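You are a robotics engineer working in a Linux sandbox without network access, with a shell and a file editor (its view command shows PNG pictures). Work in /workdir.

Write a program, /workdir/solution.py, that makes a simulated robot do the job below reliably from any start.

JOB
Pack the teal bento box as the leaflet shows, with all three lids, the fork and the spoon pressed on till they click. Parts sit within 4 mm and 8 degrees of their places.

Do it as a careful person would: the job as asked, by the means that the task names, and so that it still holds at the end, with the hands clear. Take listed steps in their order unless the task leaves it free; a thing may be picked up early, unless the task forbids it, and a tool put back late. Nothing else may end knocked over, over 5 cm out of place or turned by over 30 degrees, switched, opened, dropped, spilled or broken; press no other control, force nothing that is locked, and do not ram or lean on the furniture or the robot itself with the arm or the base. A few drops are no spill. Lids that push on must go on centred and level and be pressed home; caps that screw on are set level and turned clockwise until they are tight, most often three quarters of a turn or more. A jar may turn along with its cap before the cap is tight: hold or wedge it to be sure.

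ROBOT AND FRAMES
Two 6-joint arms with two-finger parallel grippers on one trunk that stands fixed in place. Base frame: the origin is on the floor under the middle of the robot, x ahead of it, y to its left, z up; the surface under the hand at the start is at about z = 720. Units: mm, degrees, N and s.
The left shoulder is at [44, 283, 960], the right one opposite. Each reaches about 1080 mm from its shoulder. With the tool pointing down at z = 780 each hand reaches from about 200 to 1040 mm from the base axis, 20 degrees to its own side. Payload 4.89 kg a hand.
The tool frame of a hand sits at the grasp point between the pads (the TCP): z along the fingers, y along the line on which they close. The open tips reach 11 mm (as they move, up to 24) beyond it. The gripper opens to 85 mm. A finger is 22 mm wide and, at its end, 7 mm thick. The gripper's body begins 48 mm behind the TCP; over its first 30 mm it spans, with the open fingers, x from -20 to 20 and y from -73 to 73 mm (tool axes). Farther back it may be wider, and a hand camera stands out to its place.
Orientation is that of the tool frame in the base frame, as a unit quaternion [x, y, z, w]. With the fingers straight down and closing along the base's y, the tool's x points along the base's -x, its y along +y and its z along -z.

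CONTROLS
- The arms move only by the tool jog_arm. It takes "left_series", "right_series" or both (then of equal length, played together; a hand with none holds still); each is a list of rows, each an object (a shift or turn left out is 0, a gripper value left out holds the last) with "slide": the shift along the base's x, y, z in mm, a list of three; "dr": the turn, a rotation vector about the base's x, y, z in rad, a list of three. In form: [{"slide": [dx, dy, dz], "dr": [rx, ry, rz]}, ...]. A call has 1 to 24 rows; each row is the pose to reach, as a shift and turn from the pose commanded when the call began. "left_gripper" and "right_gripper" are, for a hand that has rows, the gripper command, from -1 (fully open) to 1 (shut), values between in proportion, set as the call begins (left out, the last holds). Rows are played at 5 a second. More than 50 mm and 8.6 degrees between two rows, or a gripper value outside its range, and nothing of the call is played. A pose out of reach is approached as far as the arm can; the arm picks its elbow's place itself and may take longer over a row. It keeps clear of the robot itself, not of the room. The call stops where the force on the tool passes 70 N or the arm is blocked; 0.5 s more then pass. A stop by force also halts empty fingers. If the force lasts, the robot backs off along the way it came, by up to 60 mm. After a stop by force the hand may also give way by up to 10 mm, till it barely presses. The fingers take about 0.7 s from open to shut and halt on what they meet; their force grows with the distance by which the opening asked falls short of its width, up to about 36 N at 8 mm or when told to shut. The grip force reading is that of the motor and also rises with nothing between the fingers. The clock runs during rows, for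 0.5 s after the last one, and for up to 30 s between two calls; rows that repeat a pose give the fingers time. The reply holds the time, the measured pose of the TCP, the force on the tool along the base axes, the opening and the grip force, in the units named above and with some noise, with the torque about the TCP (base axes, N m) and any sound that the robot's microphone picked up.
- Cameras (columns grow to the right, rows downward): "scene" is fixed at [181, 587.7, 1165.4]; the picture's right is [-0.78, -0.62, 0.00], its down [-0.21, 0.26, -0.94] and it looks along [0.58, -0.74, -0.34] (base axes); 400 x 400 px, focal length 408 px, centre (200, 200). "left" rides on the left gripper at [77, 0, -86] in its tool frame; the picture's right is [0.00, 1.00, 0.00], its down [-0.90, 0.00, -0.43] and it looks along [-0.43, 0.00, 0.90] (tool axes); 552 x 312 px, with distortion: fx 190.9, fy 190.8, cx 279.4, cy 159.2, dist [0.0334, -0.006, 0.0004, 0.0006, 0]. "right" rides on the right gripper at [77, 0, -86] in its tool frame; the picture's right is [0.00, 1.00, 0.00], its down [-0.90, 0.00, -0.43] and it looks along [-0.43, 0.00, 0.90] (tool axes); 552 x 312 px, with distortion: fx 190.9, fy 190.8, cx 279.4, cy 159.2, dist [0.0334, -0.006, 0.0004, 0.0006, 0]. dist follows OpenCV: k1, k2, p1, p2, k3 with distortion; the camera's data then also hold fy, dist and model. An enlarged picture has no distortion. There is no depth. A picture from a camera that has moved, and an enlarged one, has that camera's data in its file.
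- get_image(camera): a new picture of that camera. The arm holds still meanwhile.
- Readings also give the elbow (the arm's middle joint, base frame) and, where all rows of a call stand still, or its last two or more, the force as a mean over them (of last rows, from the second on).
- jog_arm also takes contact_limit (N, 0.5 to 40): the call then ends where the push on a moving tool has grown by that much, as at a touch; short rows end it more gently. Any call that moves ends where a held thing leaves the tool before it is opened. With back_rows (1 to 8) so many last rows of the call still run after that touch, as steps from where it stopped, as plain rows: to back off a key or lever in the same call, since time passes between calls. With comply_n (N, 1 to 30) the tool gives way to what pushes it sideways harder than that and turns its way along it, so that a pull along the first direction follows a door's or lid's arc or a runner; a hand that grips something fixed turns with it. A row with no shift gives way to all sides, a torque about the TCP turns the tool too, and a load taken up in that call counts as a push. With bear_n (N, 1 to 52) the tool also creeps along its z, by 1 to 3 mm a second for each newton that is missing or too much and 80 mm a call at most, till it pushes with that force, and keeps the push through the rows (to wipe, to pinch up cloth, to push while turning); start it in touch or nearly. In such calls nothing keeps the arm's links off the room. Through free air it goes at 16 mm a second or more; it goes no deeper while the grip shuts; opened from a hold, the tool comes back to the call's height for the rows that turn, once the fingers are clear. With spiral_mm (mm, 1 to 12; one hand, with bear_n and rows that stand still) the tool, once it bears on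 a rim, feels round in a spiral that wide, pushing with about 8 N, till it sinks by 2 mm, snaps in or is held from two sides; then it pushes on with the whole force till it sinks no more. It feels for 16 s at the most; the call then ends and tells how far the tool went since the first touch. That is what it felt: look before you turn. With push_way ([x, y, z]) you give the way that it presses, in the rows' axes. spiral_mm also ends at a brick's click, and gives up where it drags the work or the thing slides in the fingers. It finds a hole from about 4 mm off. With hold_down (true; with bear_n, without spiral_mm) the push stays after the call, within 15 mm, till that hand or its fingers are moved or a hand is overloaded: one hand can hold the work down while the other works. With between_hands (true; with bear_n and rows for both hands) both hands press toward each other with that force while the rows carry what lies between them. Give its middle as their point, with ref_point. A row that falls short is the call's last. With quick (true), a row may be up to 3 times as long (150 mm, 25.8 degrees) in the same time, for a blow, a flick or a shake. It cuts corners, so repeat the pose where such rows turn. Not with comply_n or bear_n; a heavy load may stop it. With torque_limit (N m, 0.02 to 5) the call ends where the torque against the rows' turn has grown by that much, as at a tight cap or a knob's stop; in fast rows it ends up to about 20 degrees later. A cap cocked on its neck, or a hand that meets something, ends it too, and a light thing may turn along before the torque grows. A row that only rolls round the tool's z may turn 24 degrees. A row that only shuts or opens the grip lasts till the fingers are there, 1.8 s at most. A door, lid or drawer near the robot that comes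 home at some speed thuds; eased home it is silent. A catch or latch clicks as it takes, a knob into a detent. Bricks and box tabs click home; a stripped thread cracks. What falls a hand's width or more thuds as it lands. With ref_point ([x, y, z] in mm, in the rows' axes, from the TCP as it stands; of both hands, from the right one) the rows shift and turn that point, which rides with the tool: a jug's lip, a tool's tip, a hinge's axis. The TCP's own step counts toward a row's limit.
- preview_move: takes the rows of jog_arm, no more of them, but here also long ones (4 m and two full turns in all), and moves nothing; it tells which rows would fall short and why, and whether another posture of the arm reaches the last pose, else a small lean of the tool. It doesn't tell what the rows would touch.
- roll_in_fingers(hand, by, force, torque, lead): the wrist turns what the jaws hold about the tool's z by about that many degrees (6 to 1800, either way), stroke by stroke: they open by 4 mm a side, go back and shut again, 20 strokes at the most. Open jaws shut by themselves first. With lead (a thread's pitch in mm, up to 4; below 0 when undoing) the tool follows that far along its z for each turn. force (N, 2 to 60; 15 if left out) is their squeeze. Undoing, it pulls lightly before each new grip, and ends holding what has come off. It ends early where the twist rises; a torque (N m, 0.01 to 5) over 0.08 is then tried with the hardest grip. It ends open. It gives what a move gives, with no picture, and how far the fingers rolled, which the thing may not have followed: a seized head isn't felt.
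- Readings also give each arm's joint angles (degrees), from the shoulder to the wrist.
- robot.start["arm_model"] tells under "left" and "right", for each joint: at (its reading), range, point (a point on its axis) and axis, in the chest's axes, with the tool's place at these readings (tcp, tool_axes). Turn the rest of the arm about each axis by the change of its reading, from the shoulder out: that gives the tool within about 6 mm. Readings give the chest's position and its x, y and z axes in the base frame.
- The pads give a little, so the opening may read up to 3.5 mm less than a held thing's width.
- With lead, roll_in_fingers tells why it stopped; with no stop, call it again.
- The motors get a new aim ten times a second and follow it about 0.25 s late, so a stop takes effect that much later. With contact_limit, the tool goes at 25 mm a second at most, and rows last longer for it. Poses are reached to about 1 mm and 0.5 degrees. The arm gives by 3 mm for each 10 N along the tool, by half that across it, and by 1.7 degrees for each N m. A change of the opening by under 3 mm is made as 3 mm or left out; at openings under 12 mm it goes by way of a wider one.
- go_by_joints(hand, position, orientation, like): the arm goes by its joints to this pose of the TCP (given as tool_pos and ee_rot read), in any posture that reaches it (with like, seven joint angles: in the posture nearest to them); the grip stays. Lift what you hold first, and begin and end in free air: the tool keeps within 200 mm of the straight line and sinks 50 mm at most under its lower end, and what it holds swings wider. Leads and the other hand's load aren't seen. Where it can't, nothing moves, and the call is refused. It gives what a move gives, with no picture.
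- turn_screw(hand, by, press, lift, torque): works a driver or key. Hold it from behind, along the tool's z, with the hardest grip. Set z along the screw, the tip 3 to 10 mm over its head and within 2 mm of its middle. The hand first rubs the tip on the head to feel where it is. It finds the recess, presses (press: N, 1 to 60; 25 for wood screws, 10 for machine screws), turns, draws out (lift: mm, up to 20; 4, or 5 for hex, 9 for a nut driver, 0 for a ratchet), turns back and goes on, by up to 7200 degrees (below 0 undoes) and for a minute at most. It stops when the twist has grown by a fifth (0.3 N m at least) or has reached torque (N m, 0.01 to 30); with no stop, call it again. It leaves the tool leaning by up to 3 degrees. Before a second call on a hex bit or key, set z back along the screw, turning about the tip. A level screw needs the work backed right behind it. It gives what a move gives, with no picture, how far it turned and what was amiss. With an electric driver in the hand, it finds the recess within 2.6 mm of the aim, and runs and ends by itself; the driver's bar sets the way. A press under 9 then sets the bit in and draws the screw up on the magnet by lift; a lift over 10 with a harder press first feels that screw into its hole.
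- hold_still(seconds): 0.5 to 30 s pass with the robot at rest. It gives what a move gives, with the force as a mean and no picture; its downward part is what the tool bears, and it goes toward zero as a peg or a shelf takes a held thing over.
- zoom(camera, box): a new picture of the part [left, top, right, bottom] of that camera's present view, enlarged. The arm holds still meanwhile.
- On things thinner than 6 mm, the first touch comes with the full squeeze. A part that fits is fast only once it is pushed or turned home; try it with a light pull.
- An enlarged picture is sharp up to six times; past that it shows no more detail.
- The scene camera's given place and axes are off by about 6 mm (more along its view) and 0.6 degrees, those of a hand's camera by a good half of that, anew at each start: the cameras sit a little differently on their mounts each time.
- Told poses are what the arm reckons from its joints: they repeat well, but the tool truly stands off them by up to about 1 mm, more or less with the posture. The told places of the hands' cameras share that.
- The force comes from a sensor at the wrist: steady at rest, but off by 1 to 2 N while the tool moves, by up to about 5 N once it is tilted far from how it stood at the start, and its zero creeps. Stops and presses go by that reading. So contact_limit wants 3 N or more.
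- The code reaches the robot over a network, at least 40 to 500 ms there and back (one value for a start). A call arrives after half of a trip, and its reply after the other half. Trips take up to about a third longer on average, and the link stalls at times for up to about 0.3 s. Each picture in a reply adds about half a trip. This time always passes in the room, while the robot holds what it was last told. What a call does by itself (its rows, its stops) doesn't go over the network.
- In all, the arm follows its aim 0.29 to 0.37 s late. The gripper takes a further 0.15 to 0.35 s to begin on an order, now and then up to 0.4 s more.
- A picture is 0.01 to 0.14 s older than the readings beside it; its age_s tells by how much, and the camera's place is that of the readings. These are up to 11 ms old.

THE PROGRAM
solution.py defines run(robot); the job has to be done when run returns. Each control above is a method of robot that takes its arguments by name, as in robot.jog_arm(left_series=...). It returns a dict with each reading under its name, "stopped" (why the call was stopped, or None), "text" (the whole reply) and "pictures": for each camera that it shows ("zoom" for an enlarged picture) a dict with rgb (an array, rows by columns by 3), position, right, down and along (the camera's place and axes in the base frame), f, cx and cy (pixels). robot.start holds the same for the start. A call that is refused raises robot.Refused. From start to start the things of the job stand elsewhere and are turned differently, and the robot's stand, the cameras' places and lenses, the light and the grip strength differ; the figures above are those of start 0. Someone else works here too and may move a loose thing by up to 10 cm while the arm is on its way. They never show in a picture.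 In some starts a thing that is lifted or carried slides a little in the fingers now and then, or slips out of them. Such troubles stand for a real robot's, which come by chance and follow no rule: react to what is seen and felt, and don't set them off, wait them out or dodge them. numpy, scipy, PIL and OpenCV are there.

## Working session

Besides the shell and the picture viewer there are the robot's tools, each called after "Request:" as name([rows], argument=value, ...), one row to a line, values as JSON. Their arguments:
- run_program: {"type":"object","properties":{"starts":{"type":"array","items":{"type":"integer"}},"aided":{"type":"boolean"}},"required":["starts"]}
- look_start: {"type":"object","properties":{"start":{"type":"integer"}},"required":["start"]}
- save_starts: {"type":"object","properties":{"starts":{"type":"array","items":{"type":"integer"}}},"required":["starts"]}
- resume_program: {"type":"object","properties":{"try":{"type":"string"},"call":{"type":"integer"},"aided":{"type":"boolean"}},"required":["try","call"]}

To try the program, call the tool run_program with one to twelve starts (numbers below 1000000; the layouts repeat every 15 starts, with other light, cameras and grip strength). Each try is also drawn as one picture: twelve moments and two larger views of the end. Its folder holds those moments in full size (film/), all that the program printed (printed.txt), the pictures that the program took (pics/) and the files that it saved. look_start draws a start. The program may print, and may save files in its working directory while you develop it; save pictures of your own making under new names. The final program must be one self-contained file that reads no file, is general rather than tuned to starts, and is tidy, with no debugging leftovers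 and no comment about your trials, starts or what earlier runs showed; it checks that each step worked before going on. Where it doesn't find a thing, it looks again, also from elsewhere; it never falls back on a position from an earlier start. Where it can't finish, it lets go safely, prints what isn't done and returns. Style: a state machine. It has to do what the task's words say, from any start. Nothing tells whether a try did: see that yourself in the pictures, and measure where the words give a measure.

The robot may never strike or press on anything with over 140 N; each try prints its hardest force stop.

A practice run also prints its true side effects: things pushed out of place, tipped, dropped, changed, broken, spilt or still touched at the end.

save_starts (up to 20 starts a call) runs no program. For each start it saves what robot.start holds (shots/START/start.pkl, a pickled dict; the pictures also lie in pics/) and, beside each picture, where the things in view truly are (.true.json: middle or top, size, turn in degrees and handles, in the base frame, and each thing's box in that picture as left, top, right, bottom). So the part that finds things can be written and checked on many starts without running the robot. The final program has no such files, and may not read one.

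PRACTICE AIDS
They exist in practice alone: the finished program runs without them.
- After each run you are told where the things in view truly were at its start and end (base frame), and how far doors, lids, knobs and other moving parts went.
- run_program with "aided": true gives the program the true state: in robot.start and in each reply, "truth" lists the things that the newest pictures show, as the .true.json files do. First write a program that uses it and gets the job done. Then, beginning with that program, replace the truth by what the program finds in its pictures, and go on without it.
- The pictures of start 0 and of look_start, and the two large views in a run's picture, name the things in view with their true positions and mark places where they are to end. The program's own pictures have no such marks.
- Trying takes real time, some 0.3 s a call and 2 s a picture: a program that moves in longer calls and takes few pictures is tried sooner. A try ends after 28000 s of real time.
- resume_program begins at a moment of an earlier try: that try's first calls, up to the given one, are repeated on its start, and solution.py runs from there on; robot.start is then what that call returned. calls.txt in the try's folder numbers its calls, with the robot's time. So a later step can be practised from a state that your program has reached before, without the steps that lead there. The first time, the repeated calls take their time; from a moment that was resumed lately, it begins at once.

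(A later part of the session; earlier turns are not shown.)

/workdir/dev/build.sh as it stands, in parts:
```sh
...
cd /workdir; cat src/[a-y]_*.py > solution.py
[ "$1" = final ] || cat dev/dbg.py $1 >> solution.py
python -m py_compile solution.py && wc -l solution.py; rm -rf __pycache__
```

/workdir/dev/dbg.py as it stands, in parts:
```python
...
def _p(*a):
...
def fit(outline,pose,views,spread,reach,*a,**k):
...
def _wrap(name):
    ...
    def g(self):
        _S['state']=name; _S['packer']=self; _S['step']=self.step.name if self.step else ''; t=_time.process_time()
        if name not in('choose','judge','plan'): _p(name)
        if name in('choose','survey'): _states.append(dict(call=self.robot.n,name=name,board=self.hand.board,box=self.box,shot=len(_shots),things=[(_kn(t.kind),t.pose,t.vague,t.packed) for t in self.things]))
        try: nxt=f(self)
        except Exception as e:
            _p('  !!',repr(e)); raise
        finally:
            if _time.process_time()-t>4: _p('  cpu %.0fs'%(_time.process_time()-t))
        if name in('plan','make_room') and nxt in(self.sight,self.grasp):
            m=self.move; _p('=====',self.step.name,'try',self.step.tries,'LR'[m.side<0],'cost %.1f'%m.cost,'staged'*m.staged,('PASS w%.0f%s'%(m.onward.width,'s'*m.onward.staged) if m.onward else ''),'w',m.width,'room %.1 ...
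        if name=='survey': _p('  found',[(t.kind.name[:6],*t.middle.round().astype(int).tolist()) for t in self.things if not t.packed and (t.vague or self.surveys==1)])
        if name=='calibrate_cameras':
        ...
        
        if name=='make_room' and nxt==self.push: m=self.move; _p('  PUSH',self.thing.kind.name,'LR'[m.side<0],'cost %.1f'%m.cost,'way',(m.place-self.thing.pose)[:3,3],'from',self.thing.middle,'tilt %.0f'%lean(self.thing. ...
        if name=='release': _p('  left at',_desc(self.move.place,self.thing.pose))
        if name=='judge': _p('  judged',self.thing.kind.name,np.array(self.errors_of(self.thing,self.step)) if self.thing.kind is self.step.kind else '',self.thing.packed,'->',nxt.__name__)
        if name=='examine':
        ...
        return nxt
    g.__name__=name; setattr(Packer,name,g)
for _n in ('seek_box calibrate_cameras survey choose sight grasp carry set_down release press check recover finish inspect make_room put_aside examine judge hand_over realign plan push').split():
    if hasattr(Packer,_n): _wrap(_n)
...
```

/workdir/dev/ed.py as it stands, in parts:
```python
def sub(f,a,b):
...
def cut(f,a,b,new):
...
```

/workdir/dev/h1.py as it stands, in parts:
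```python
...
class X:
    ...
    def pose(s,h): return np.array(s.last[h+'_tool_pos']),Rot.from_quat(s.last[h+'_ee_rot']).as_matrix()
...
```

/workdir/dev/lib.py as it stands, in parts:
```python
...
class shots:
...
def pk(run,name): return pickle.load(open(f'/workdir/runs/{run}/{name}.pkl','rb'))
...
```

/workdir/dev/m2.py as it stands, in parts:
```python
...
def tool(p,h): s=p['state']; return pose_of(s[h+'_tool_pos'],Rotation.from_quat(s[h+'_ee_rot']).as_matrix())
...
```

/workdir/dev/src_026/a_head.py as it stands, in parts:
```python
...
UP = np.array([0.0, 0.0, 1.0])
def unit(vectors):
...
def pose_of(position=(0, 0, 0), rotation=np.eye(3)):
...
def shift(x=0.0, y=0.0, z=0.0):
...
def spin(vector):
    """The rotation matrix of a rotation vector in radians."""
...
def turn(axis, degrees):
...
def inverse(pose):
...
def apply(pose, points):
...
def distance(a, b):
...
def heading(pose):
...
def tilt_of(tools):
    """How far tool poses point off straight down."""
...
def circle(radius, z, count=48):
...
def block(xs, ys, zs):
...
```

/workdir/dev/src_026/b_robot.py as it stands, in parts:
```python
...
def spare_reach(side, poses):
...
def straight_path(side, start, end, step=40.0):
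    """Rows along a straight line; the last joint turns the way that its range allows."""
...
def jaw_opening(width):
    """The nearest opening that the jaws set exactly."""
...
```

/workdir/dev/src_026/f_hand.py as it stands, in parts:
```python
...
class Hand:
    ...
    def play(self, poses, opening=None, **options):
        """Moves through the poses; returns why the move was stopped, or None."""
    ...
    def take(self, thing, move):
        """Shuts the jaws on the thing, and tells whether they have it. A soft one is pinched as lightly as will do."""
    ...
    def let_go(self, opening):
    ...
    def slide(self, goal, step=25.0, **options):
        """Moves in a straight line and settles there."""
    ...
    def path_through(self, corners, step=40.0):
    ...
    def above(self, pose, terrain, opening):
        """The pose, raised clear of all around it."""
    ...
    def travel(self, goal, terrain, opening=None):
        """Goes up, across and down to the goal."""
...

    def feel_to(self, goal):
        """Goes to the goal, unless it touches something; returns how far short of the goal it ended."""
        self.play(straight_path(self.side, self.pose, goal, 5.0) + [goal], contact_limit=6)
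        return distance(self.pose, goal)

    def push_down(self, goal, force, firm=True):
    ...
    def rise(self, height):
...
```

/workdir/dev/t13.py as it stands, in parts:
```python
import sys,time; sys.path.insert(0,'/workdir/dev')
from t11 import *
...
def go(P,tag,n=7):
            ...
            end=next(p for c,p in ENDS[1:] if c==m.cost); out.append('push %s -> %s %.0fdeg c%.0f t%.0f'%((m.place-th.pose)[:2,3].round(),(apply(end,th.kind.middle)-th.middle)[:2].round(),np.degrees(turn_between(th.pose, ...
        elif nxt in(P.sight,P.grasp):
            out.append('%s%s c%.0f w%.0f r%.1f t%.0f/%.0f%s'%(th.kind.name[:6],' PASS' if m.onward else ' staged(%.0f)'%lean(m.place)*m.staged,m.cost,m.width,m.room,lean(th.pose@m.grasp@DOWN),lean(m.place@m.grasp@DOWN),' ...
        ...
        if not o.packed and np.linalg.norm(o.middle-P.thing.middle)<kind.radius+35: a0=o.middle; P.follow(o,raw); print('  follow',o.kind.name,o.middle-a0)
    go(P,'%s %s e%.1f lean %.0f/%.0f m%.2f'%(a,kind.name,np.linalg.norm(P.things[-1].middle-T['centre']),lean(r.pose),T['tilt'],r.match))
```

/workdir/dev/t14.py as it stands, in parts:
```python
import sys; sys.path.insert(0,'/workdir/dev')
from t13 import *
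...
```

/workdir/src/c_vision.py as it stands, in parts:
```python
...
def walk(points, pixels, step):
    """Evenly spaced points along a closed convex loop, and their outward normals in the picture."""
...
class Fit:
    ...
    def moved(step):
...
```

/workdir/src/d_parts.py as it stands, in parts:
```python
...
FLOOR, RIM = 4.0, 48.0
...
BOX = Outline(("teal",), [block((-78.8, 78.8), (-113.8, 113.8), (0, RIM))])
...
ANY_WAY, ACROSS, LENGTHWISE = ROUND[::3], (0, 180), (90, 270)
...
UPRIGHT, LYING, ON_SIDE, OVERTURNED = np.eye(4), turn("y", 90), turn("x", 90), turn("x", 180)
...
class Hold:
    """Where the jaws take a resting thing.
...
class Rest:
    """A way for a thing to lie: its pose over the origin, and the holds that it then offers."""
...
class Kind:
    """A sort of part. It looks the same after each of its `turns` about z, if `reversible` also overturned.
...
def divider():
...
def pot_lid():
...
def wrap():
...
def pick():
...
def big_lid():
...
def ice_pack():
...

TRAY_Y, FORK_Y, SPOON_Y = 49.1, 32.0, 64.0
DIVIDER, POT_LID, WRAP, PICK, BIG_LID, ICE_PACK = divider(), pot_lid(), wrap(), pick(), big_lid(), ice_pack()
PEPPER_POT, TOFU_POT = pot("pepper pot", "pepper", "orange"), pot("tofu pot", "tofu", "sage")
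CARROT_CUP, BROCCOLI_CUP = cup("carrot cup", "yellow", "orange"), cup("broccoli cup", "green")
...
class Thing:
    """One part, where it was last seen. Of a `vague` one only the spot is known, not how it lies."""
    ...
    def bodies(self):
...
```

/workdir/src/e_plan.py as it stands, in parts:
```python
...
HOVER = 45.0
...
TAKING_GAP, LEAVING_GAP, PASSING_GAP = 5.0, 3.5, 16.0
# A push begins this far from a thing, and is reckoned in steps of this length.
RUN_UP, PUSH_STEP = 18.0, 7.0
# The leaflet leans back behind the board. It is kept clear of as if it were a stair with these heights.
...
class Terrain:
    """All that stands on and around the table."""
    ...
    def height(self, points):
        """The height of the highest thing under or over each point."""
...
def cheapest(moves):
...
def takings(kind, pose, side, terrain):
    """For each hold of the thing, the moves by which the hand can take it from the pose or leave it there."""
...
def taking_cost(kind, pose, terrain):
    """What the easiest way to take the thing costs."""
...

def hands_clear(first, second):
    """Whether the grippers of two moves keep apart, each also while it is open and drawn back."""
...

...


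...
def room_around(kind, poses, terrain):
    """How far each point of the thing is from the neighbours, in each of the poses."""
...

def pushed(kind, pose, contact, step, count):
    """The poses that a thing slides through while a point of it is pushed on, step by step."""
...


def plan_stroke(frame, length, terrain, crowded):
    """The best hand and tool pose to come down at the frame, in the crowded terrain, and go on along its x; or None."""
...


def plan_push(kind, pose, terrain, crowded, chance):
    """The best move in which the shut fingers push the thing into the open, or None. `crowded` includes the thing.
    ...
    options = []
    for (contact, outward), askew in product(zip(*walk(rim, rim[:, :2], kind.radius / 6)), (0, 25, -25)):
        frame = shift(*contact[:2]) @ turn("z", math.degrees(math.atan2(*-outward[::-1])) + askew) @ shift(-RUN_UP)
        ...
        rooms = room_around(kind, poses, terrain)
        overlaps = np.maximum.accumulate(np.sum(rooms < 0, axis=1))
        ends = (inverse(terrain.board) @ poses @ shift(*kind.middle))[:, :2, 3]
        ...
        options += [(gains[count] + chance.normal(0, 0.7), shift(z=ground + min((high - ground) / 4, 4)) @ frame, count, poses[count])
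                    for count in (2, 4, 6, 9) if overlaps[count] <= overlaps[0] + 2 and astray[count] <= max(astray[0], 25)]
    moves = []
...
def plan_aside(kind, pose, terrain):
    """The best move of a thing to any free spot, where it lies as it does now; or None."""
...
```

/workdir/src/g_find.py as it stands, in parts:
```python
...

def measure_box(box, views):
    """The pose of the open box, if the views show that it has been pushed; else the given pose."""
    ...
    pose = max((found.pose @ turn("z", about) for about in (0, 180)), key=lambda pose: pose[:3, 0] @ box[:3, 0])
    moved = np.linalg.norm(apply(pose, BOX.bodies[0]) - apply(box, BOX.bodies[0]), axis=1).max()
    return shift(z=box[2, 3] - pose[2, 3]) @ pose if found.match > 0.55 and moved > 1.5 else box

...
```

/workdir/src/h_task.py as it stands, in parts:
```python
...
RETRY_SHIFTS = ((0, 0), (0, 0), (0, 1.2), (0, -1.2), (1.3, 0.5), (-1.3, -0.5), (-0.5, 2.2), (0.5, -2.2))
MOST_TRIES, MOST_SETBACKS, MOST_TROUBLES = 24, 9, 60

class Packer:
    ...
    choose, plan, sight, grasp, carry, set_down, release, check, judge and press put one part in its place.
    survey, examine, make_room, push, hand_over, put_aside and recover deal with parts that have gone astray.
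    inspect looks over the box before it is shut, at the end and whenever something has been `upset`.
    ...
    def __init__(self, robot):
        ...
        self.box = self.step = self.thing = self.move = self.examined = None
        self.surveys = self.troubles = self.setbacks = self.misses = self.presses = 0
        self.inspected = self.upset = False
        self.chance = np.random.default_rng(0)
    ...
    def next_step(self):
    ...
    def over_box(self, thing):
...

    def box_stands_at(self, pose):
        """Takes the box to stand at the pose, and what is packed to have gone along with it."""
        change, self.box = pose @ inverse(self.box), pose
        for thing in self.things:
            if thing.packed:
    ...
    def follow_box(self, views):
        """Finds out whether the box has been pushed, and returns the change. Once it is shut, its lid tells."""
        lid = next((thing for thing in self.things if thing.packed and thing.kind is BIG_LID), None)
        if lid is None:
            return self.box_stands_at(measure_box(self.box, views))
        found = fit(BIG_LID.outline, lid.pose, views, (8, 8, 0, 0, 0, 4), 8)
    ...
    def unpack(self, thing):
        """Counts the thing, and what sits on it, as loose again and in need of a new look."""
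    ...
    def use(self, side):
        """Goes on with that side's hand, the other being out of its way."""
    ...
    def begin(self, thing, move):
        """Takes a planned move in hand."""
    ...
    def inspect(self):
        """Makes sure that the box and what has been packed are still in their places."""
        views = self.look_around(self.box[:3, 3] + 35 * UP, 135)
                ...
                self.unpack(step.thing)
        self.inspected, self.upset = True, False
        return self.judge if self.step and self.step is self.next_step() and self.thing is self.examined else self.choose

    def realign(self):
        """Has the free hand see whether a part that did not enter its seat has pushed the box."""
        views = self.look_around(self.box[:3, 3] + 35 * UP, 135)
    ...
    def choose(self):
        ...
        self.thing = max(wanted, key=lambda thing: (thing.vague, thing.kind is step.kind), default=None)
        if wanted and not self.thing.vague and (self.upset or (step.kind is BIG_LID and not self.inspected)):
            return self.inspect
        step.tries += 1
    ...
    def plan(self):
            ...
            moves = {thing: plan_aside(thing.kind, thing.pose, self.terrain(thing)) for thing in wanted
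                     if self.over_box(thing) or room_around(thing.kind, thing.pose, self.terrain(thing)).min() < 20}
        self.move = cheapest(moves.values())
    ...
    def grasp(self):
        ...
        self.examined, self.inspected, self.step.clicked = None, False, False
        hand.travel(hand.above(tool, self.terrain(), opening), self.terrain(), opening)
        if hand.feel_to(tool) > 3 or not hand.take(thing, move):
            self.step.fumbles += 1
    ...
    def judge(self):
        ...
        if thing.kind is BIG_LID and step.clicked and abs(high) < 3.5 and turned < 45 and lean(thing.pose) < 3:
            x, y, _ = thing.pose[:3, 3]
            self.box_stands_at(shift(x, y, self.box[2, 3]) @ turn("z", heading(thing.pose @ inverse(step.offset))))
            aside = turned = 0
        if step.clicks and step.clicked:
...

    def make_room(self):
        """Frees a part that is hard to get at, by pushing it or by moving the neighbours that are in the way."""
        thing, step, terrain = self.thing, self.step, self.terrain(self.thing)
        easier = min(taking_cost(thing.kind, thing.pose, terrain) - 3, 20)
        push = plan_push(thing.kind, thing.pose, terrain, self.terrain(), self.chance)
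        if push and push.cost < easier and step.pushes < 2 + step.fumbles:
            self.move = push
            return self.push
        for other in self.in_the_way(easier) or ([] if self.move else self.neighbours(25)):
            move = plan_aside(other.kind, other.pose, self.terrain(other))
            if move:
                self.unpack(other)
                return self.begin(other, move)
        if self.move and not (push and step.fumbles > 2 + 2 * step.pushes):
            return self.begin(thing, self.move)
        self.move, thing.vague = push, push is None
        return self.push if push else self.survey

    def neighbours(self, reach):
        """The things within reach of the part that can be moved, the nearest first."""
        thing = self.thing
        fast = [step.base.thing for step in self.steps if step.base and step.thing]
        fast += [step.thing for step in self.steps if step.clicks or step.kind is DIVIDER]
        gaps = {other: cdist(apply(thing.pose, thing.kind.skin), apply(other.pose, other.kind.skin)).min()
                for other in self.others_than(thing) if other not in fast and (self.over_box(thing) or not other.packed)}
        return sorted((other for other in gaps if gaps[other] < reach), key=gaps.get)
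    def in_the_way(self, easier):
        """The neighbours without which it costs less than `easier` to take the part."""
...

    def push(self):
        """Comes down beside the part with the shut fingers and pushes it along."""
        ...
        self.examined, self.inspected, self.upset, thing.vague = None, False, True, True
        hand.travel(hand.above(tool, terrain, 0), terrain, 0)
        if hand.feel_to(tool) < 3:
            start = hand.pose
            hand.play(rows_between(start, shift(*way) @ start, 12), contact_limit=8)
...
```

View /tmp/m.png

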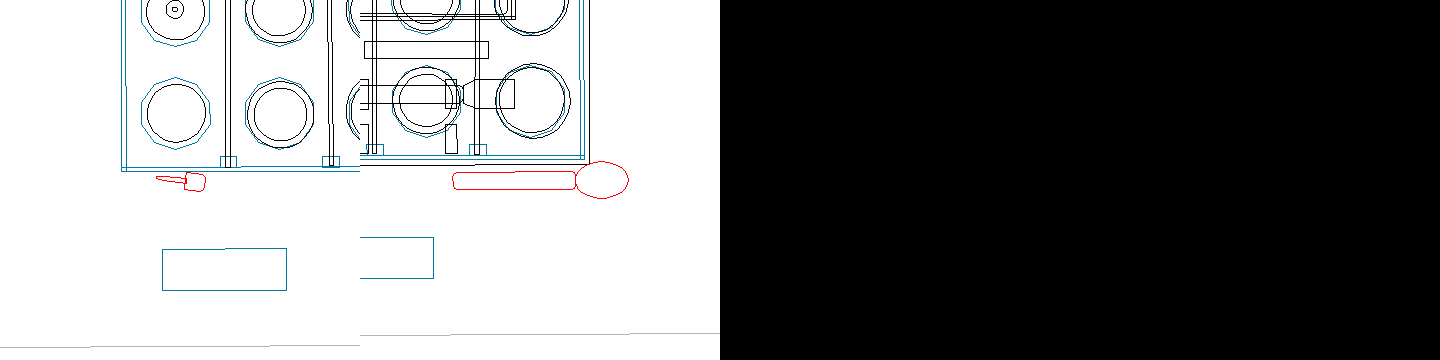

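```bash
cd /workdir && python - <<'E'
import sys; sys.path.insert(0,'/workdir/dev')
from ed import *
sub('src/d_parts.py','''TRAY_Y, FORK_Y, SPOON_Y = 49.1''','''def open_box():
    walls = [Hold(3, 41.5, RIM, (-77.5, 77.5), LENGTHWISE), Hold(3, 41.5, RIM, asides=(112.5, -112.5))]
    return Kind("box", BOX, [Rest(UPRIGHT, walls)])


TRAY_Y, FORK_Y, SPOON_Y = 49.1''')
sub('src/d_parts.py','''DIVIDER, POT_LID, WRAP, PICK, BIG_LID, ICE_PACK = divider(), pot_lid(), wrap(), pick(), big_lid(), ice_pack()
''','''OPEN_BOX, BIG_LID, ICE_PACK = open_box(), big_lid(), ice_pack()
DIVIDER, POT_LID, WRAP, PICK = divider(), pot_lid(), wrap(), pick()
''')
sub('src/e_plan.py','''def hands_clear''','''def plan_slide(thing, place, terrain):
    """The best move that takes hold of the thing and slides it to a place close by, or None."""
    return cheapest(replace(move, place=place) for side in (1, -1) for moves in takings(thing.kind, thing.pose, side, terrain)
                    for move in moves if spare_reach(side, shift(z=HOVER) @ place @ move.grasp) > 10)


def hands_clear''')
# pushes: box-aligned ways, and sliding along what it would swing into
cut('src/e_plan.py','def pushed','def plan_stroke','''def pushed(kind, pose, contact, step, terrain):
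    """The poses that a thing slides through while a point of it is pushed on step by step, and the room around them.

    It swings as it goes, unless a neighbour keeps it straight.
    """
    spread = np.var(apply(pose, kind.skin)[:, :2], axis=0).sum()
    swinging, straight = [pose], [shift(*(number * step)) @ pose for number in range(max(PUSH_COUNTS) + 1)]
    for number in range(max(PUSH_COUNTS)):
        point = contact + number * step
        arm = (point - apply(swinging[-1], kind.middle)) * (1, 1, 0)
        about = spin(np.cross(arm, step) / (spread + arm @ arm))
        swinging.append(pose_of(point + step, about) @ shift(*-point) @ swinging[-1])
    poses = np.array([swinging, straight])
    rooms = room_around(kind, poses, terrain)
    kept = int(np.sum(rooms[0, :5] < 0) > np.sum(rooms[1, :5] < 0) + 4)
    return poses[kept], rooms[kept]


''')
cut('src/e_plan.py','    for (contact, outward), askew in product','        overlaps = np.max','''    for (contact, outward), about in product(zip(*walk(rim, rim[:, :2], kind.radius / 6)), ANY_WAY):
        frame = shift(*contact[:2]) @ turn("z", heading(terrain.board) + about) @ shift(-RUN_UP)
        if outward @ frame[:2, 0] > -0.9:
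            continue
        ground = max(low, terrain.height(apply(frame, block((-6, 6), (-6, 6), (0,)))).max())
        if ground > high - 2:
            continue
        poses, rooms = pushed(kind, pose, contact, PUSH_STEP * frame[:3, 0], terrain)
''')
sub('src/e_plan.py','for count in (2, 4, 6, 9) if','for count in PUSH_COUNTS if')
sub('src/e_plan.py','''# A push begins this far from a thing, and is reckoned in steps of this length.
RUN_UP, PUSH_STEP = 18.0, 7.0''','''# A push begins this far from a thing, and goes on for so many steps of this length.
RUN_UP, PUSH_COUNTS, PUSH_STEP = 18.0, (2, 4, 6, 9), 7.0''')
sub('src/f_hand.py','''    def feel_to(self, goal):
        """Goes to the goal, unless it touches something; returns how far short of the goal it ended."""
        self.play(straight_path(self.side, self.pose, goal, 5.0) + [goal], contact_limit=6)
        return distance(self.pose, goal)
''','''    def feel_to(self, goal, *stops):
        """Goes by the stops to the goal, unless it touches something; returns how far short of the goal it ended."""
        self.play(self.path_through([self.pose, *stops, goal], 5.0) + [goal], contact_limit=6)
        return distance(self.pose, goal)

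    def come_down(self, tool, terrain, opening):
        """Goes over and down to the tool pose, the last stretch square to the jaws; tells whether it got there."""
        near = shift(*(25 * unit(UP - tool[2, 1] * tool[:3, 1]))) @ tool
        self.travel(self.above(shift(*(near - tool)[:2, 3]) @ tool, terrain, opening), terrain, opening)
        return self.feel_to(tool, near) < 3
''')
sub('src/h_task.py','''        hand.travel(hand.above(tool, self.terrain(), opening), self.terrain(), opening)
        if hand.feel_to(tool) > 3 or not hand.take(thing, move):''','''        if not (hand.come_down(tool, self.terrain(), opening) and hand.take(thing, move)):''')
sub('src/h_task.py','''        hand.travel(hand.above(tool, terrain, 0), terrain, 0)
        if hand.feel_to(tool) < 3:
            start''','''        hand.travel(hand.above(tool, terrain, 0), terrain, 0)
        if hand.feel_to(tool) < 3:
            start''')
sub('src/h_task.py','''        change, self.box = pose @ inverse(self.box), pose
''','''        pose = shift(*pose[:2, 3], self.box[2, 3]) @ turn("z", heading(pose))
        change, self.box = pose @ inverse(self.box), pose
''')
sub('src/h_task.py','''            x, y, _ = thing.pose[:3, 3]
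            self.box_stands_at(shift(x, y, self.box[2, 3]) @ turn("z", heading(thing.pose @ inverse(step.offset))))
''','''            self.box_stands_at(thing.pose @ inverse(step.offset))
''')
sub('src/h_task.py','''        lid = next((thing for thing in self.things if thing.packed and thing.kind is BIG_LID), None)
        if lid is None:
''','''        lid = self.box_top()
        if lid.kind is OPEN_BOX:
''')
sub('src/h_task.py','''    def box_stands_at(self''','''    def box_top(self):
        """The big lid once it is on, else the box itself."""
        return next((thing for thing in self.things if thing.packed and thing.kind is BIG_LID), Thing(OPEN_BOX, self.box))

    def box_astray(self):
        return apart(self.box, self.hand.board) > 15

    def box_stands_at(self''')
sub('src/g_find.py','''def measure_box(box, views):''','''def apart(box, other):
    """How far the box's corners lie apart in two poses."""
    return np.linalg.norm(apply(box, OPEN_BOX.points) - apply(other, OPEN_BOX.points), axis=1).max()


def measure_box(box, views):''')
sub('src/g_find.py','''    moved = np.linalg.norm(apply(pose, BOX.bodies[0]) - apply(box, BOX.bodies[0]), axis=1).max()
    return shift(z=box[2, 3] - pose[2, 3]) @ pose if found.match > 0.55 and moved > 1.5 else box''','''    return pose if found.match > 0.55 and apart(pose, box) > 1.5 else box''')
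sub('src/h_task.py','''        self.inspected, self.upset = True, False
        return self.judge if self.step and self.step is self.next_step() and self.thing is self.examined else self.choose''',
'''        self.inspected, self.upset = True, False
        if self.box_astray() and all(not thing.vague and self.cost_with_box_at(self.hand.board, thing) < HARD
                                     for thing in self.beside_box(self.hand.board, 40)) and self.plan_box(self.hand.board):
            return self.slide_box
        return self.judge if self.examined and self.examined is self.thing and self.step is self.next_step() else self.choose''')
sub('src/h_task.py','''        """Makes sure that the box and what has been packed are still in their places."""''','''        """Makes sure that what has been packed is still in its place, and the box too, unless it hems a part in there."""''')
sub('src/h_task.py','''        if wanted and not self.thing.vague and (self.upset or (step.kind is BIG_LID and not self.inspected)):
''','''        due = self.upset or not self.inspected and (step.kind is BIG_LID or self.box_astray())
        if wanted and not self.thing.vague and due:
''')
cut('src/h_task.py','    def make_room','    def neighbours','''    def make_room(self):
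        """Frees a part that is hard to get at: it is pushed, or the box or the neighbours in the way are moved."""
        thing, step, terrain = self.thing, self.step, self.terrain(self.thing)
        cost = taking_cost(thing.kind, thing.pose, terrain)
        easier = min(cost - 3, HARD)
        push = plan_push(thing.kind, thing.pose, terrain, self.terrain(), self.chance)
        if push and push.cost < easier and step.pushes < 2 + step.fumbles:
            self.move = push
            return self.push
        blocking = self.in_the_way(easier)
        if cost >= HARD and not blocking and thing in self.beside_box(self.box, 40):
            places = [shift(*way) @ self.hand.board for far in (26, 38) for way in circle(far, 0, 8)]
            if any(self.cost_with_box_at(place, thing) < easier and self.plan_box(place) for place in places):
                return self.slide_box
        for other in blocking or ([] if self.move else self.neighbours(25)):
            move = plan_aside(other.kind, other.pose, self.terrain(other))
            if move:
                self.unpack(other)
                return self.begin(other, move)
        if self.move and not (push and step.fumbles > 2 + 2 * step.pushes):
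            return self.begin(thing, self.move)
        self.move, thing.vague = push, push is None
        return self.push if push else self.survey

''')
sub('src/h_task.py','''    def push(self):''','''    def beside_box(self, place, reach):
        """The loose things outside the box that it would come within reach of at the place."""
        return [thing for thing in self.things if not thing.packed and not self.over_box(thing) and np.any(np.all(
            np.abs(apply(inverse(place) @ thing.pose, thing.kind.skin)[:, :2]) < OPEN_BOX.points[:, :2].max(axis=0) + reach, axis=1))]

    def cost_with_box_at(self, place, thing):
        others = [Thing(other.kind, place @ inverse(self.box) @ other.pose) if other.packed else other
                  for other in self.things if other is not thing]
        return taking_cost(thing.kind, thing.pose, Terrain(self.hand.board, place, others))

    def plan_box(self, place):
        """Plans the move that slides the box to the place; tells whether there is one."""
        top = self.box_top()
        terrain = Terrain(self.hand.board, shift(z=-RIM) @ self.box, [thing for thing in self.things if thing is not top])
        free = self.slides < MOST_SLIDES and not self.beside_box(place, 5)
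        move = free and plan_slide(top, place @ inverse(self.box) @ top.pose, terrain)
        self.move = move or self.move
        return bool(move)

    def slide_box(self):
        """Takes the box by a wall or by its lid's handle and slides it along the board."""
        self.use(self.move.side)
        hand, move, top = self.hand, self.move, self.box_top()
        opening = jaw_opening(move.width + TAKING_GAP + move.room)
        self.slides, self.examined = self.slides + 1, None
        for thing in self.beside_box(self.box, 3):
            thing.vague = True
        try:
            if hand.come_down(top.pose @ move.grasp, self.terrain(), opening) and hand.take(top, move):
                start = hand.pose
                hand.slide(move.place @ inverse(top.pose) @ start, 4.0, contact_limit=20)
                self.box_stands_at(hand.pose @ inverse(start) @ self.box)
        finally:
            hand.let_go(opening)
        hand.rise(HOVER)
        return self.inspect

    def push(self):''')
sub('src/h_task.py','MOST_TRIES, MOST_SETBACKS, MOST_TROUBLES = 24, 9, 60','''# From this cost on a part counts as hemmed in.
HARD = 20
MOST_TRIES, MOST_SETBACKS, MOST_SLIDES, MOST_TROUBLES = 24, 9, 10, 60''')
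sub('src/h_task.py','self.misses = self.presses = 0\n        self.inspected','self.misses = self.presses = self.slides = 0\n        self.inspected')
sub('src/h_task.py','''    survey, examine, make_room, push, hand_over, put_aside and recover deal with parts that have gone astray.''','''    survey, examine, make_room, push, slide_box, hand_over, put_aside and recover deal with parts gone astray.''')
sub('src/h_task.py','self.terrain(thing)).min() < 20}','self.terrain(thing)).min() < 40}')
sub('dev/dbg.py','plan push','plan push slide_box')
sub('dev/dbg.py',"        if name=='release'","        if nxt==self.slide_box: m=self.move; _p('  SLIDE','LR'[m.side<0],'cost %.1f'%m.cost,'way',(m.place-self.box_top().pose)[:3,3],'at',m.grasp[:3,3])\n        if name=='release'")
sub('dev/t13.py',"        elif nxt in(P.sight","""        elif nxt==P.slide_box:
            top=P.box_top(); out.append('SLIDE %s c%.0f at %s t%.0f'%((m.place-top.pose)[:2,3].round(),m.cost,m.grasp[:3,3].round(),tilt_of(top.pose@m.grasp))); P.box_stands_at(m.place@inverse(top.pose)@P.box)
        elif nxt in(P.sight""")
sub('dev/t13.py',"    go(P,'%s","    for q in P.steps: q.pushes=2*('nopush' in os.environ)\n    go(P,'%s")
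sub('dev/t13.py',"import sys,time;","import sys,time,os;")
E
dev/build.sh dev/x_drop.py; (nopush=1 timeout 570 python dev/t13.py 202:12 206:4 209:14 025_start201:-1 025_start202:-1 025_start209:-1 > /tmp/a.txt 2>&1 &  timeout 570 python dev/t13.py 204:7 206:4 025_start202:-1 025_start209:-1 > /tmp/b.txt 2>&1; wait; cat /tmp/a.txt /tmp/b.txt | grep -v follow| cut -c1-420)
```

```text
2438 solution.py
202:12 divider e1.3 lean 90/90 m0.99 6s SLIDE [ -0. -38.] c1 at [-78.  -0.  65.] t0 | divide PASS c18 w36 r3.1 t8/45 | OK
206:4 spoon e1.6 lean 0/0 m0.95 15s SLIDE [37.  0.] c6 at [-5.  0. 41.] t24 | spoon c17 w13 r2.1 t0/0 | OK
209:14 divider e1.0 lean 90/90 m0.80 4s SLIDE [26. -0.] c1 at [-77.  -0.  65.] t0 | divide PASS c13 w36 r7.6 t8/44 | OK
025_start201:-1 ice pack e0.7 lean 0/0 m0.91 9s SLIDE [26. -0.] c1 at [ 0. -0. 39.] t0 | ice pa c17 w46 r7.3 t40/40 | OK
025_start202:-1 pick e1.0 lean 90/88 m0.98 43s SLIDE [26.  0.] c1 at [-77.  -0.  65.] t0 | pick staged(90) c17 w13 r11.6 t8/1 | pick c11 w13 r14.0 t56/34 | OK
025_start209:-1 spoon e1.4 lean 0/0 m0.96 13s SLIDE [17. 19.] c5 at [ 0.  0. 39.] t0 | spoon staged(0) c26 w13 r6.6 t48/48 | spoon c9 w13 r14.0 t0/0 | OK
204:7 pick e0.5 lean 90/88 m0.96 36s wrap staged(0) c8 w42 r3.3 t16/16 | wrap staged(0) c5 w42 r5.2 t0/0 | push [ 20. -11.] -> [12. -7.] 0deg cinf t29 | push [-51.  -0.] -> [-32. -12.] 55deg c14 t25 | pick staged(90) c19 w13 r3.6 t41/40 | wrap c7 w42 r14.0 t16/16 | OK
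206:4 spoon e1.6 lean 0/0 m0.95 12s push [-72.  -0.] -> [-63.  -0.] 0deg c5 t33 | spoon c10 w13 r14.0 t0/0 | OK
025_start202:-1 pick e1.0 lean 90/88 m0.98 40s SLIDE [26.  0.] c1 at [-77.  -0.  65.] t0 | pick staged(90) c17 w13 r11.6 t8/1 | pick c11 w13 r14.0 t56/34 | OK
025_start209:-1 spoon e1.4 lean 0/0 m0.96 9s push [-49.  13.] -> [-41.  11.] 0deg c6 t25 | spoon c10 w13 r10.8 t0/0 | OK
```

```bash
cd /workdir && sed -i 's/for thing in self.beside_box(self.box, 3):/for thing in self.beside_box(self.box, 6):/' src/h_task.py && dev/build.sh dev/x_drop.py && cat > /tmp/s3.py <<'E'
import sys; sys.path.insert(0,'/workdir/dev')
from lib import *
k=TOFU_POT; wide=k.outline.colours
for run in ['024_start%d'%n for n in(44,59,152,111,39,40)]+['026_start%d'%n for n in (200,201,203,208,211)]:
    V=shots(run); seen=set(); r=[]; st=pk(run,'fits')
    for f in st[::-1]:
        if f['kind']=='TOFU_POT' and f['state'] in('sight','check','carry') and tuple(f['views']) not in seen and f['match']>0.5:
            seen.add(tuple(f['views'])); views=[V[n] for n in f['views']]; o=[]
            for c in (k.colours,wide):
                k.outline.colours=c; o.append(fit(k.outline,f['pose'],views,(3,3,2,0,0,0),3))
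            r.append('%s %.2f>%.2f d%.1f'%(f['state'][:2],o[0].match,o[1].match,distance(o[0].pose,o[1].pose)))
    print(run[4:],' | '.join(r[::-1][:5]))
E
(python /tmp/s3.py; timeout 500 python dev/t1.py 6 9 2>&1 | cut -c1-330) > /tmp/a.txt 2>&1 & timeout 560 python dev/t11.py '026_start20[0-7]' > /tmp/b.txt 2>&1; wait; cat /tmp/a.txt /tmp/b.txt
```

```text
2438 solution.py
start44 si 0.51>0.51 d0.0 | ca 0.65>0.65 d0.0 | ch 0.91>0.94 d0.1 | ca 0.34>0.34 d0.0
start59 si 0.69>0.69 d0.0 | ca 0.73>0.73 d0.0 | ch 0.91>0.94 d0.1 | ca 0.34>0.34 d0.0
start152 si 0.97>0.97 d0.0 | ca 0.92>0.91 d0.0 | ch 0.97>0.97 d0.0 | ca 0.35>0.35 d0.0
start111 si 0.49>0.49 d0.0 | ca 0.98>0.99 d0.0 | ch 0.97>0.97 d0.0 | ca 0.30>0.30 d0.0 | ca 0.32>0.32 d0.0
start39 si 0.98>0.98 d0.0 | ca 0.97>0.97 d0.0 | ch 0.96>0.96 d0.0 | ca 0.51>0.51 d0.0
start40 si 0.97>0.97 d0.0 | ca 0.99>0.99 d0.0 | ch 0.97>0.97 d0.0
start200 si 0.97>0.97 d0.0 | ca 0.50>0.50 d0.0 | ch 0.92>0.92 d0.0 | ca 0.93>0.93 d0.0 | ch 0.97>0.97 d0.0
start201 si 0.54>0.54 d0.0 | ca 0.89>0.88 d0.0 | ch 0.97>0.97 d0.0 | ca 0.39>0.39 d0.0
start203 ca 0.97>0.97 d0.0 | ch 0.95>0.95 d0.0 | ca 0.36>0.36 d0.0
start208 si 0.97>0.97 d0.0 | ca 0.58>0.58 d0.0 | ca 0.51>0.51 d0.0 | ch 0.73>0.73 d0.0 | ca 0.98>0.98 d0.0
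start211 si 0.96>0.96 d0.0 | ca 0.69>0.68 d0.4 | ch 0.94>0.94 d0.0 | ca 0.33>0.33 d0.0
6 [ 897. -180.] 48s divid:R13/32/11.2 divid:L9/32/14.0 peppe:R5/0/4.7 tofu :R5/0/4.7 pot l:R9/0/2.3 pot l:L16s/32/14.0 carro:R7/8/3.4 brocc:R9/16/2.9 wrap:R6/8/6.1 wrap:R5/8/6.1 pick:R16/34/14.0 pick:R23s/1/14.0 big l:R3/0/14.0 ice p:R8/8/5.0 fork:R6/8/4.5 spoon:R6/8/4.1
9 [897. -30.] 71s divid:L5/24/14.0 divid:L4/16/14.0 peppe:L12/32/3.5 tofu :L11/16/2.3 pot l:R12/16/1.8 pot l:L13s/0/14.0 carro:L10/24/2.8 brocc:L8/8/2.6 wrap:L7/16/3.8 wrap:L4/0/6.4 pick:L20s/0/14.0 pick:R20s/0/14.0 big l:R10s/8/14.0 ice p:R17/32/5.0 fork:R6/8/4.5 spoon:R6/0/4.1
026_start205 1 PEPPER_POT err 1.5 lean 180 true 170 m 0.62 [876.0, 58.0, 751.0]
56 cases
```

```bash
cd /workdir && ls src dev && wc -l src/*.py && cp -r src dev/src_027 && cat dev/build.sh && cat dev/x_drop.py && cat dev/x_stop.py && cat dev/dbg.py | head -120
```

```text
dev:
audit.py
build.sh
colors.py
dbg.py
ed.py
g1.py
g2.py
g3.py
g4.py
g5.py
g6.py
g7.py
g8.py
h0.py
h1.py
leaf.py
leaf2.py
lg.sh
lib.py
m1.py
m2.py
m3.py
m4.py
m5.py
m6.py
mont.py
ortho.py
src_019
src_020
src_023
src_024
src_025
src_026
t1.py
t10.py
t11.py
t12.py
t13.py
t14.py
t2.py
t3.py
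t4.py
t5.py
t6.py
t7.py
t8.py
t9.py
vf.py
x_drop.py
x_grip.py
x_stop.py

src:
a_head.py
b_robot.py
c_vision.py
d_parts.py
e_plan.py
f_hand.py
g_find.py
h_task.py
   134 src/a_head.py
   108 src/b_robot.py
   237 src/c_vision.py
   213 src/d_parts.py
   376 src/e_plan.py
   203 src/f_hand.py
   370 src/g_find.py
   662 src/h_task.py
  2303 total
#!/bin/bash
cd /workdir; cat src/[a-y]_*.py > solution.py
[ "$1" = final ] || cat dev/dbg.py $1 >> solution.py
python -m py_compile solution.py && wc -l solution.py; rm -rf __pycache__
# ---- injected drops (development only) ----
import os as _os
_rng=np.random.default_rng(int(_os.getcwd().split('start')[-1]) if 'start' in _os.getcwd() else 0)
_P_DROP=0.4
_plan={s.name:(_rng.uniform(0.15,1.0) if _rng.random()<_P_DROP else None) for s in leaflet_steps()}
_carry=Packer.carry; _play=Hand.play
def _dcarry(self):
    if _plan.get(self.step.name) and self.thing.kind is self.step.kind and not self.move.staged: _S['drop']=_plan.pop(self.step.name)
    return _carry(self)
_dcarry.__name__='carry'; Packer.carry=_dcarry
def _dplay(self,poses,opening=None,**o):
    f=_S.pop('drop',None)
    if f is None or not self.held: return _play(self,poses,opening,**o)
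    k=max(1,min(int(round(f*len(poses))),len(poses)-1)); w=self.width
    _play(self,poses[:k]); z=apply(self.pose@self.held.pose,self.held.kind.middle)
    _p('  INJECT',self.held.kind.name,'f %.2f'%f,z,'box',apply(inverse(_S['packer'].box),z))
    _play(self,(poses[k:k+3]+[poses[-1]]*0)+[poses[min(k+2,len(poses)-1)]]*2,jaw_opening(w+12))
    return 'injected: the held thing left the tool'
Hand.play=_dplay
def _stop(self,name):
    return self.troubles>=25 or (self.step is not None and self.step.tries>=14) or self.robot.n>1300
_S['stop']=_stop
def _stop(self,name):
    return self.troubles>=12 or (self.step is not None and self.step.tries>=9) or self.robot.n>1100
_S['stop']=_stop


# ---- development only ----
import pickle as _pk, re as _re, time as _time
_shots=[]; _fits=[]; _log=open('log.txt','w'); _S={}
def _p(*a):
    print('%4d'%_S['r'].n,*a,file=_log,flush=True)
_picture=Hand.picture
class _Spy:
    def __init__(s,r): s._r=r; s.start=r.start; s.Refused=r.Refused; s.last=r.start; s.n=0; s.truth={}; _S['r']=s
    def __getattr__(s,k):
        f=getattr(s._r,k)
        def g(**kw):
            s.last=r=f(**kw); s.n+=1
            if k=='zoom' and 'heard' in r['text']: _p('   ZOOM heard',[l for l in r['text'].split('\n') if 'heard' in l])
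            if k!='zoom':
                h='left' if 'left_series' in kw else 'right'
                extra=[l for l in r['text'].split('\n') if l and not _re.match(r'(t:|left_|right_|chest|truth|\w+ joints allow)',l)]
                if extra or 'contact_limit' in kw or 'bear_n' in kw or (_S.get('state') in ('grasp','release','hand_over') and len(kw.get(h+'_series',()))==4):
                    _p('    ',h[0],{a:b for a,b in kw.items() if 'series' not in a and 'gripper' not in a},np.array(r[h+'_tool_pos']),'F',np.array(r[h+'_contact_force']),'w',r[h+'_grip_width'],r[h+'_grasp_force'],_re.sub(r'\(\w+ hand\)|; the commanded pose is now the measured one|the force on the tool changed by as much as was asked|: ; the commanded pose now lies.*got|; the commanded pose now lies.*got','',' | '.join(extra))[:300])
            return r
        return g
def _pic(self,*b):
    v=_picture(self,*b); p=dict(self.robot.last['pictures']['zoom'])
    p['jpg']=cv2.imencode('.png',np.asarray(p.pop('rgb')))[1]
    v.no=len(_shots)
    _shots.append(dict(p=p,pos=v.tool[:3,3].copy(),mount=self.mount.copy(),white=self.white,w=self.width,hand=self.name,call=self.robot.n,truth=self.robot.last.get('truth'),state=_S.get('state')))
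    return v
Hand.picture=_pic
_kinds={k:v for k,v in list(globals().items()) if isinstance(v,Kind)}
def _oname(o): return next((k for k,v in _kinds.items() if v.outline is o),'BOX')
def _desc(a,b):
    return '%s rot %s'%(b[:3,3]-a[:3,3],np.degrees(turn_between(a,b)))
_fit=fit
def fit(outline,pose,views,spread,reach,*a,**k):
    r=_fit(outline,pose,views,spread,reach,*a,**k)
    if _S.get('state') not in ('survey','seek_box') or (outline is BOX and _S.get('state')=='survey'):
        _fits.append(dict(kind=_oname(outline),start=pose,pose=r.pose,views=[v.no for v in views],match=r.match,state=_S.get('state'),step=_S.get('step')))
        if _S.get('deep',0)==0: _p('     fit#%d'%(len(_fits)-1),_oname(outline),[v.no for v in views],'m %.2f sh %.2f'%(r.match,r.shown),r.pose[:3,3],'lean %.1f'%lean(r.pose),'d',_desc(pose,r.pose))
    return r
def _quiet(name):
    f=globals()[name]
    def g(*a,**k):
        n=len(_fits); _S['deep']=1
        try: r=f(*a,**k)
        finally: _S['deep']=0
        F=_fits[n:]; i=next((j for j,x in enumerate(F) if x['match']==r.match and (name!='measure' or x['pose'] is r.pose)),0)
        if F and not _S.get('mute'): _p('     fit#%d'%(n+i),name,F[i]['views'],'m',' '.join(('*' if j==i else '')+'%.0f'%(100*x['match']) for j,x in enumerate(F)),'sh %.2f'%r.shown,F[i]['pose'][:3,3],'lean %.1f'%lean(F[i]['pose']),'d',_desc(a[1] if name=='measure' else F[0]['start'],F[i]['pose']))
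        return r
    globals()[name]=g
_quiet('measure'); _quiet('measure_held')
def _mute(name):
    f=globals()[name]
    def g(*a,**k):
        _S['deep']=1
        try: return f(*a,**k)
        finally: _S['deep']=0
    globals()[name]=g
_mute('measure_box'); _mute('still_there')
_search=search_pose; _searches=[]
def _kn(kind): return next(k for k,v in _kinds.items() if v is kind)
def search_pose(kind,spot,views,terrain,levels,hints):
    P=_S['packer']; _searches.append(dict(kind=_kn(kind),spot=spot,views=[v.no for v in views],board=P.hand.board,box=P.box,levels=levels,call=P.robot.n,hints=hints,
        others=[(_kn(t.kind),t.pose) for t in P.things if t is not P.thing and not t.vague]))
    _S['mute']=1
    try: r=_search(kind,spot,views,terrain,levels,hints)
    finally: _S['mute']=0
    _p('     search#%d'%(len(_searches)-1),[v.no for v in views],r and 'm %.2f fit#%d'%(r.match,next(i for i,f in enumerate(_fits) if f['pose'] is r.pose)))
    return r
_bel=believable
def believable(kind,found,views,terrain):
    r=_bel(kind,found,views,terrain); s=colour_share(kind,found.pose,views,terrain)
    if not r or s<0.5 or found.match<0.55: _p('     believable',kind.name,r,'m %.2f share %.2f'%(found.match,s))
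    return r
_states=[]
def _wrap(name):
    f=getattr(Packer,name)
    def g(self):
        _S['state']=name; _S['packer']=self; _S['step']=self.step.name if self.step else ''; t=_time.process_time()
        if name not in('choose','judge','plan'): _p(name)
        if name in('choose','survey'): _states.append(dict(call=self.robot.n,name=name,board=self.hand.board,box=self.box,shot=len(_shots),things=[(_kn(t.kind),t.pose,t.vague,t.packed) for t in self.things]))
        try: nxt=f(self)
        except Exception as e:
            _p('  !!',repr(e)); raise
        finally:
            if _time.process_time()-t>4: _p('  cpu %.0fs'%(_time.process_time()-t))
        if name in('plan','make_room') and nxt in(self.sight,self.grasp):
            m=self.move; _p('=====',self.step.name,'try',self.step.tries,'LR'[m.side<0],'cost %.1f'%m.cost,'staged'*m.staged,('PASS w%.0f%s'%(m.onward.width,'s'*m.onward.staged) if m.onward else ''),'w',m.width,'room %.1f'%m.room,'tilt %.0f %.0f'%(lean(self.thing.pose@m.grasp@DOWN),lean(m.place@m.grasp@DOWN)),self.thing.middle)
        if name=='survey': _p('  found',[(t.kind.name[:6],*t.middle.round().astype(int).tolist()) for t in self.things if not t.packed and (t.vague or self.surveys==1)])
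        if name=='calibrate_cameras':
            for h in self.hands.values(): _p(h.name,h.mount[:3],np.degrees(h.mount[3:6]),100*h.mount[6:],h.board[:3,3],heading(h.board))
        
        if name=='make_room' and nxt==self.push: m=self.move; _p('  PUSH',self.thing.kind.name,'LR'[m.side<0],'cost %.1f'%m.cost,'way',(m.place-self.thing.pose)[:3,3],'from',self.thing.middle,'tilt %.0f'%lean(self.thing.pose@m.grasp@DOWN))
        if nxt==self.slide_box: m=self.move; _p('  SLIDE','LR'[m.side<0],'cost %.1f'%m.cost,'way',(m.place-self.box_top().pose)[:3,3],'at',m.grasp[:3,3])
        if name=='release': _p('  left at',_desc(self.move.place,self.thing.pose))
        if name=='judge': _p('  judged',self.thing.kind.name,np.array(self.errors_of(self.thing,self.step)) if self.thing.kind is self.step.kind else '',self.thing.packed,'->',nxt.__name__)
        if name=='examine':
            th=self.thing; T=[t for t in self.robot.last.get('truth') or _shots[-1]['truth'] or [] if 'centre' in t]; T=sorted(T,key=lambda t:np.linalg.norm(t['centre']-th.middle)+100*(th.kind.name.split()[-1] not in t['name']))
            _p('  examined',th.kind.name,nxt.__name__,th.middle,'lean %.0f'%lean(th.pose),'TRUE',*([T[0][k] for k in('name','centre','tilt','yaw')] if T else ''))
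        if name in('make_room','put_aside','recover'): _p('  ->',nxt and nxt.__name__,self.thing and self.thing.kind.name)
        if name in('inspect','realign'): _p('  box',_desc(self.hand.board,self.box))
        if name=='inspect': _p('  undone',[s.name for s in self.steps if s.thing is None][:3])
        if _S.get('stop') and _S['stop'](self,name): return None
        return nxt
    g.__name__=name; setattr(Packer,name,g)
for _n in ('seek_box calibrate_cameras survey choose sight grasp carry set_down release press check recover finish inspect make_room put_aside examine judge hand_over realign plan push slide_box').split():
    if hasattr(Packer,_n): _wrap(_n)
_run=run
def run(robot):
    np.set_printoptions(precision=1,suppress=True,linewidth=200)
    _S['r']=spy=_Spy(robot); import os; _p(os.getcwd())
    try: _run(spy)
    finally: _pk.dump(_shots,open('shots.pkl','wb')); _pk.dump(_fits,open('fits.pkl','wb')); _pk.dump(_searches,open('searches.pkl','wb')); _pk.dump(_states,open('states.pkl','wb')); _log.close()
```

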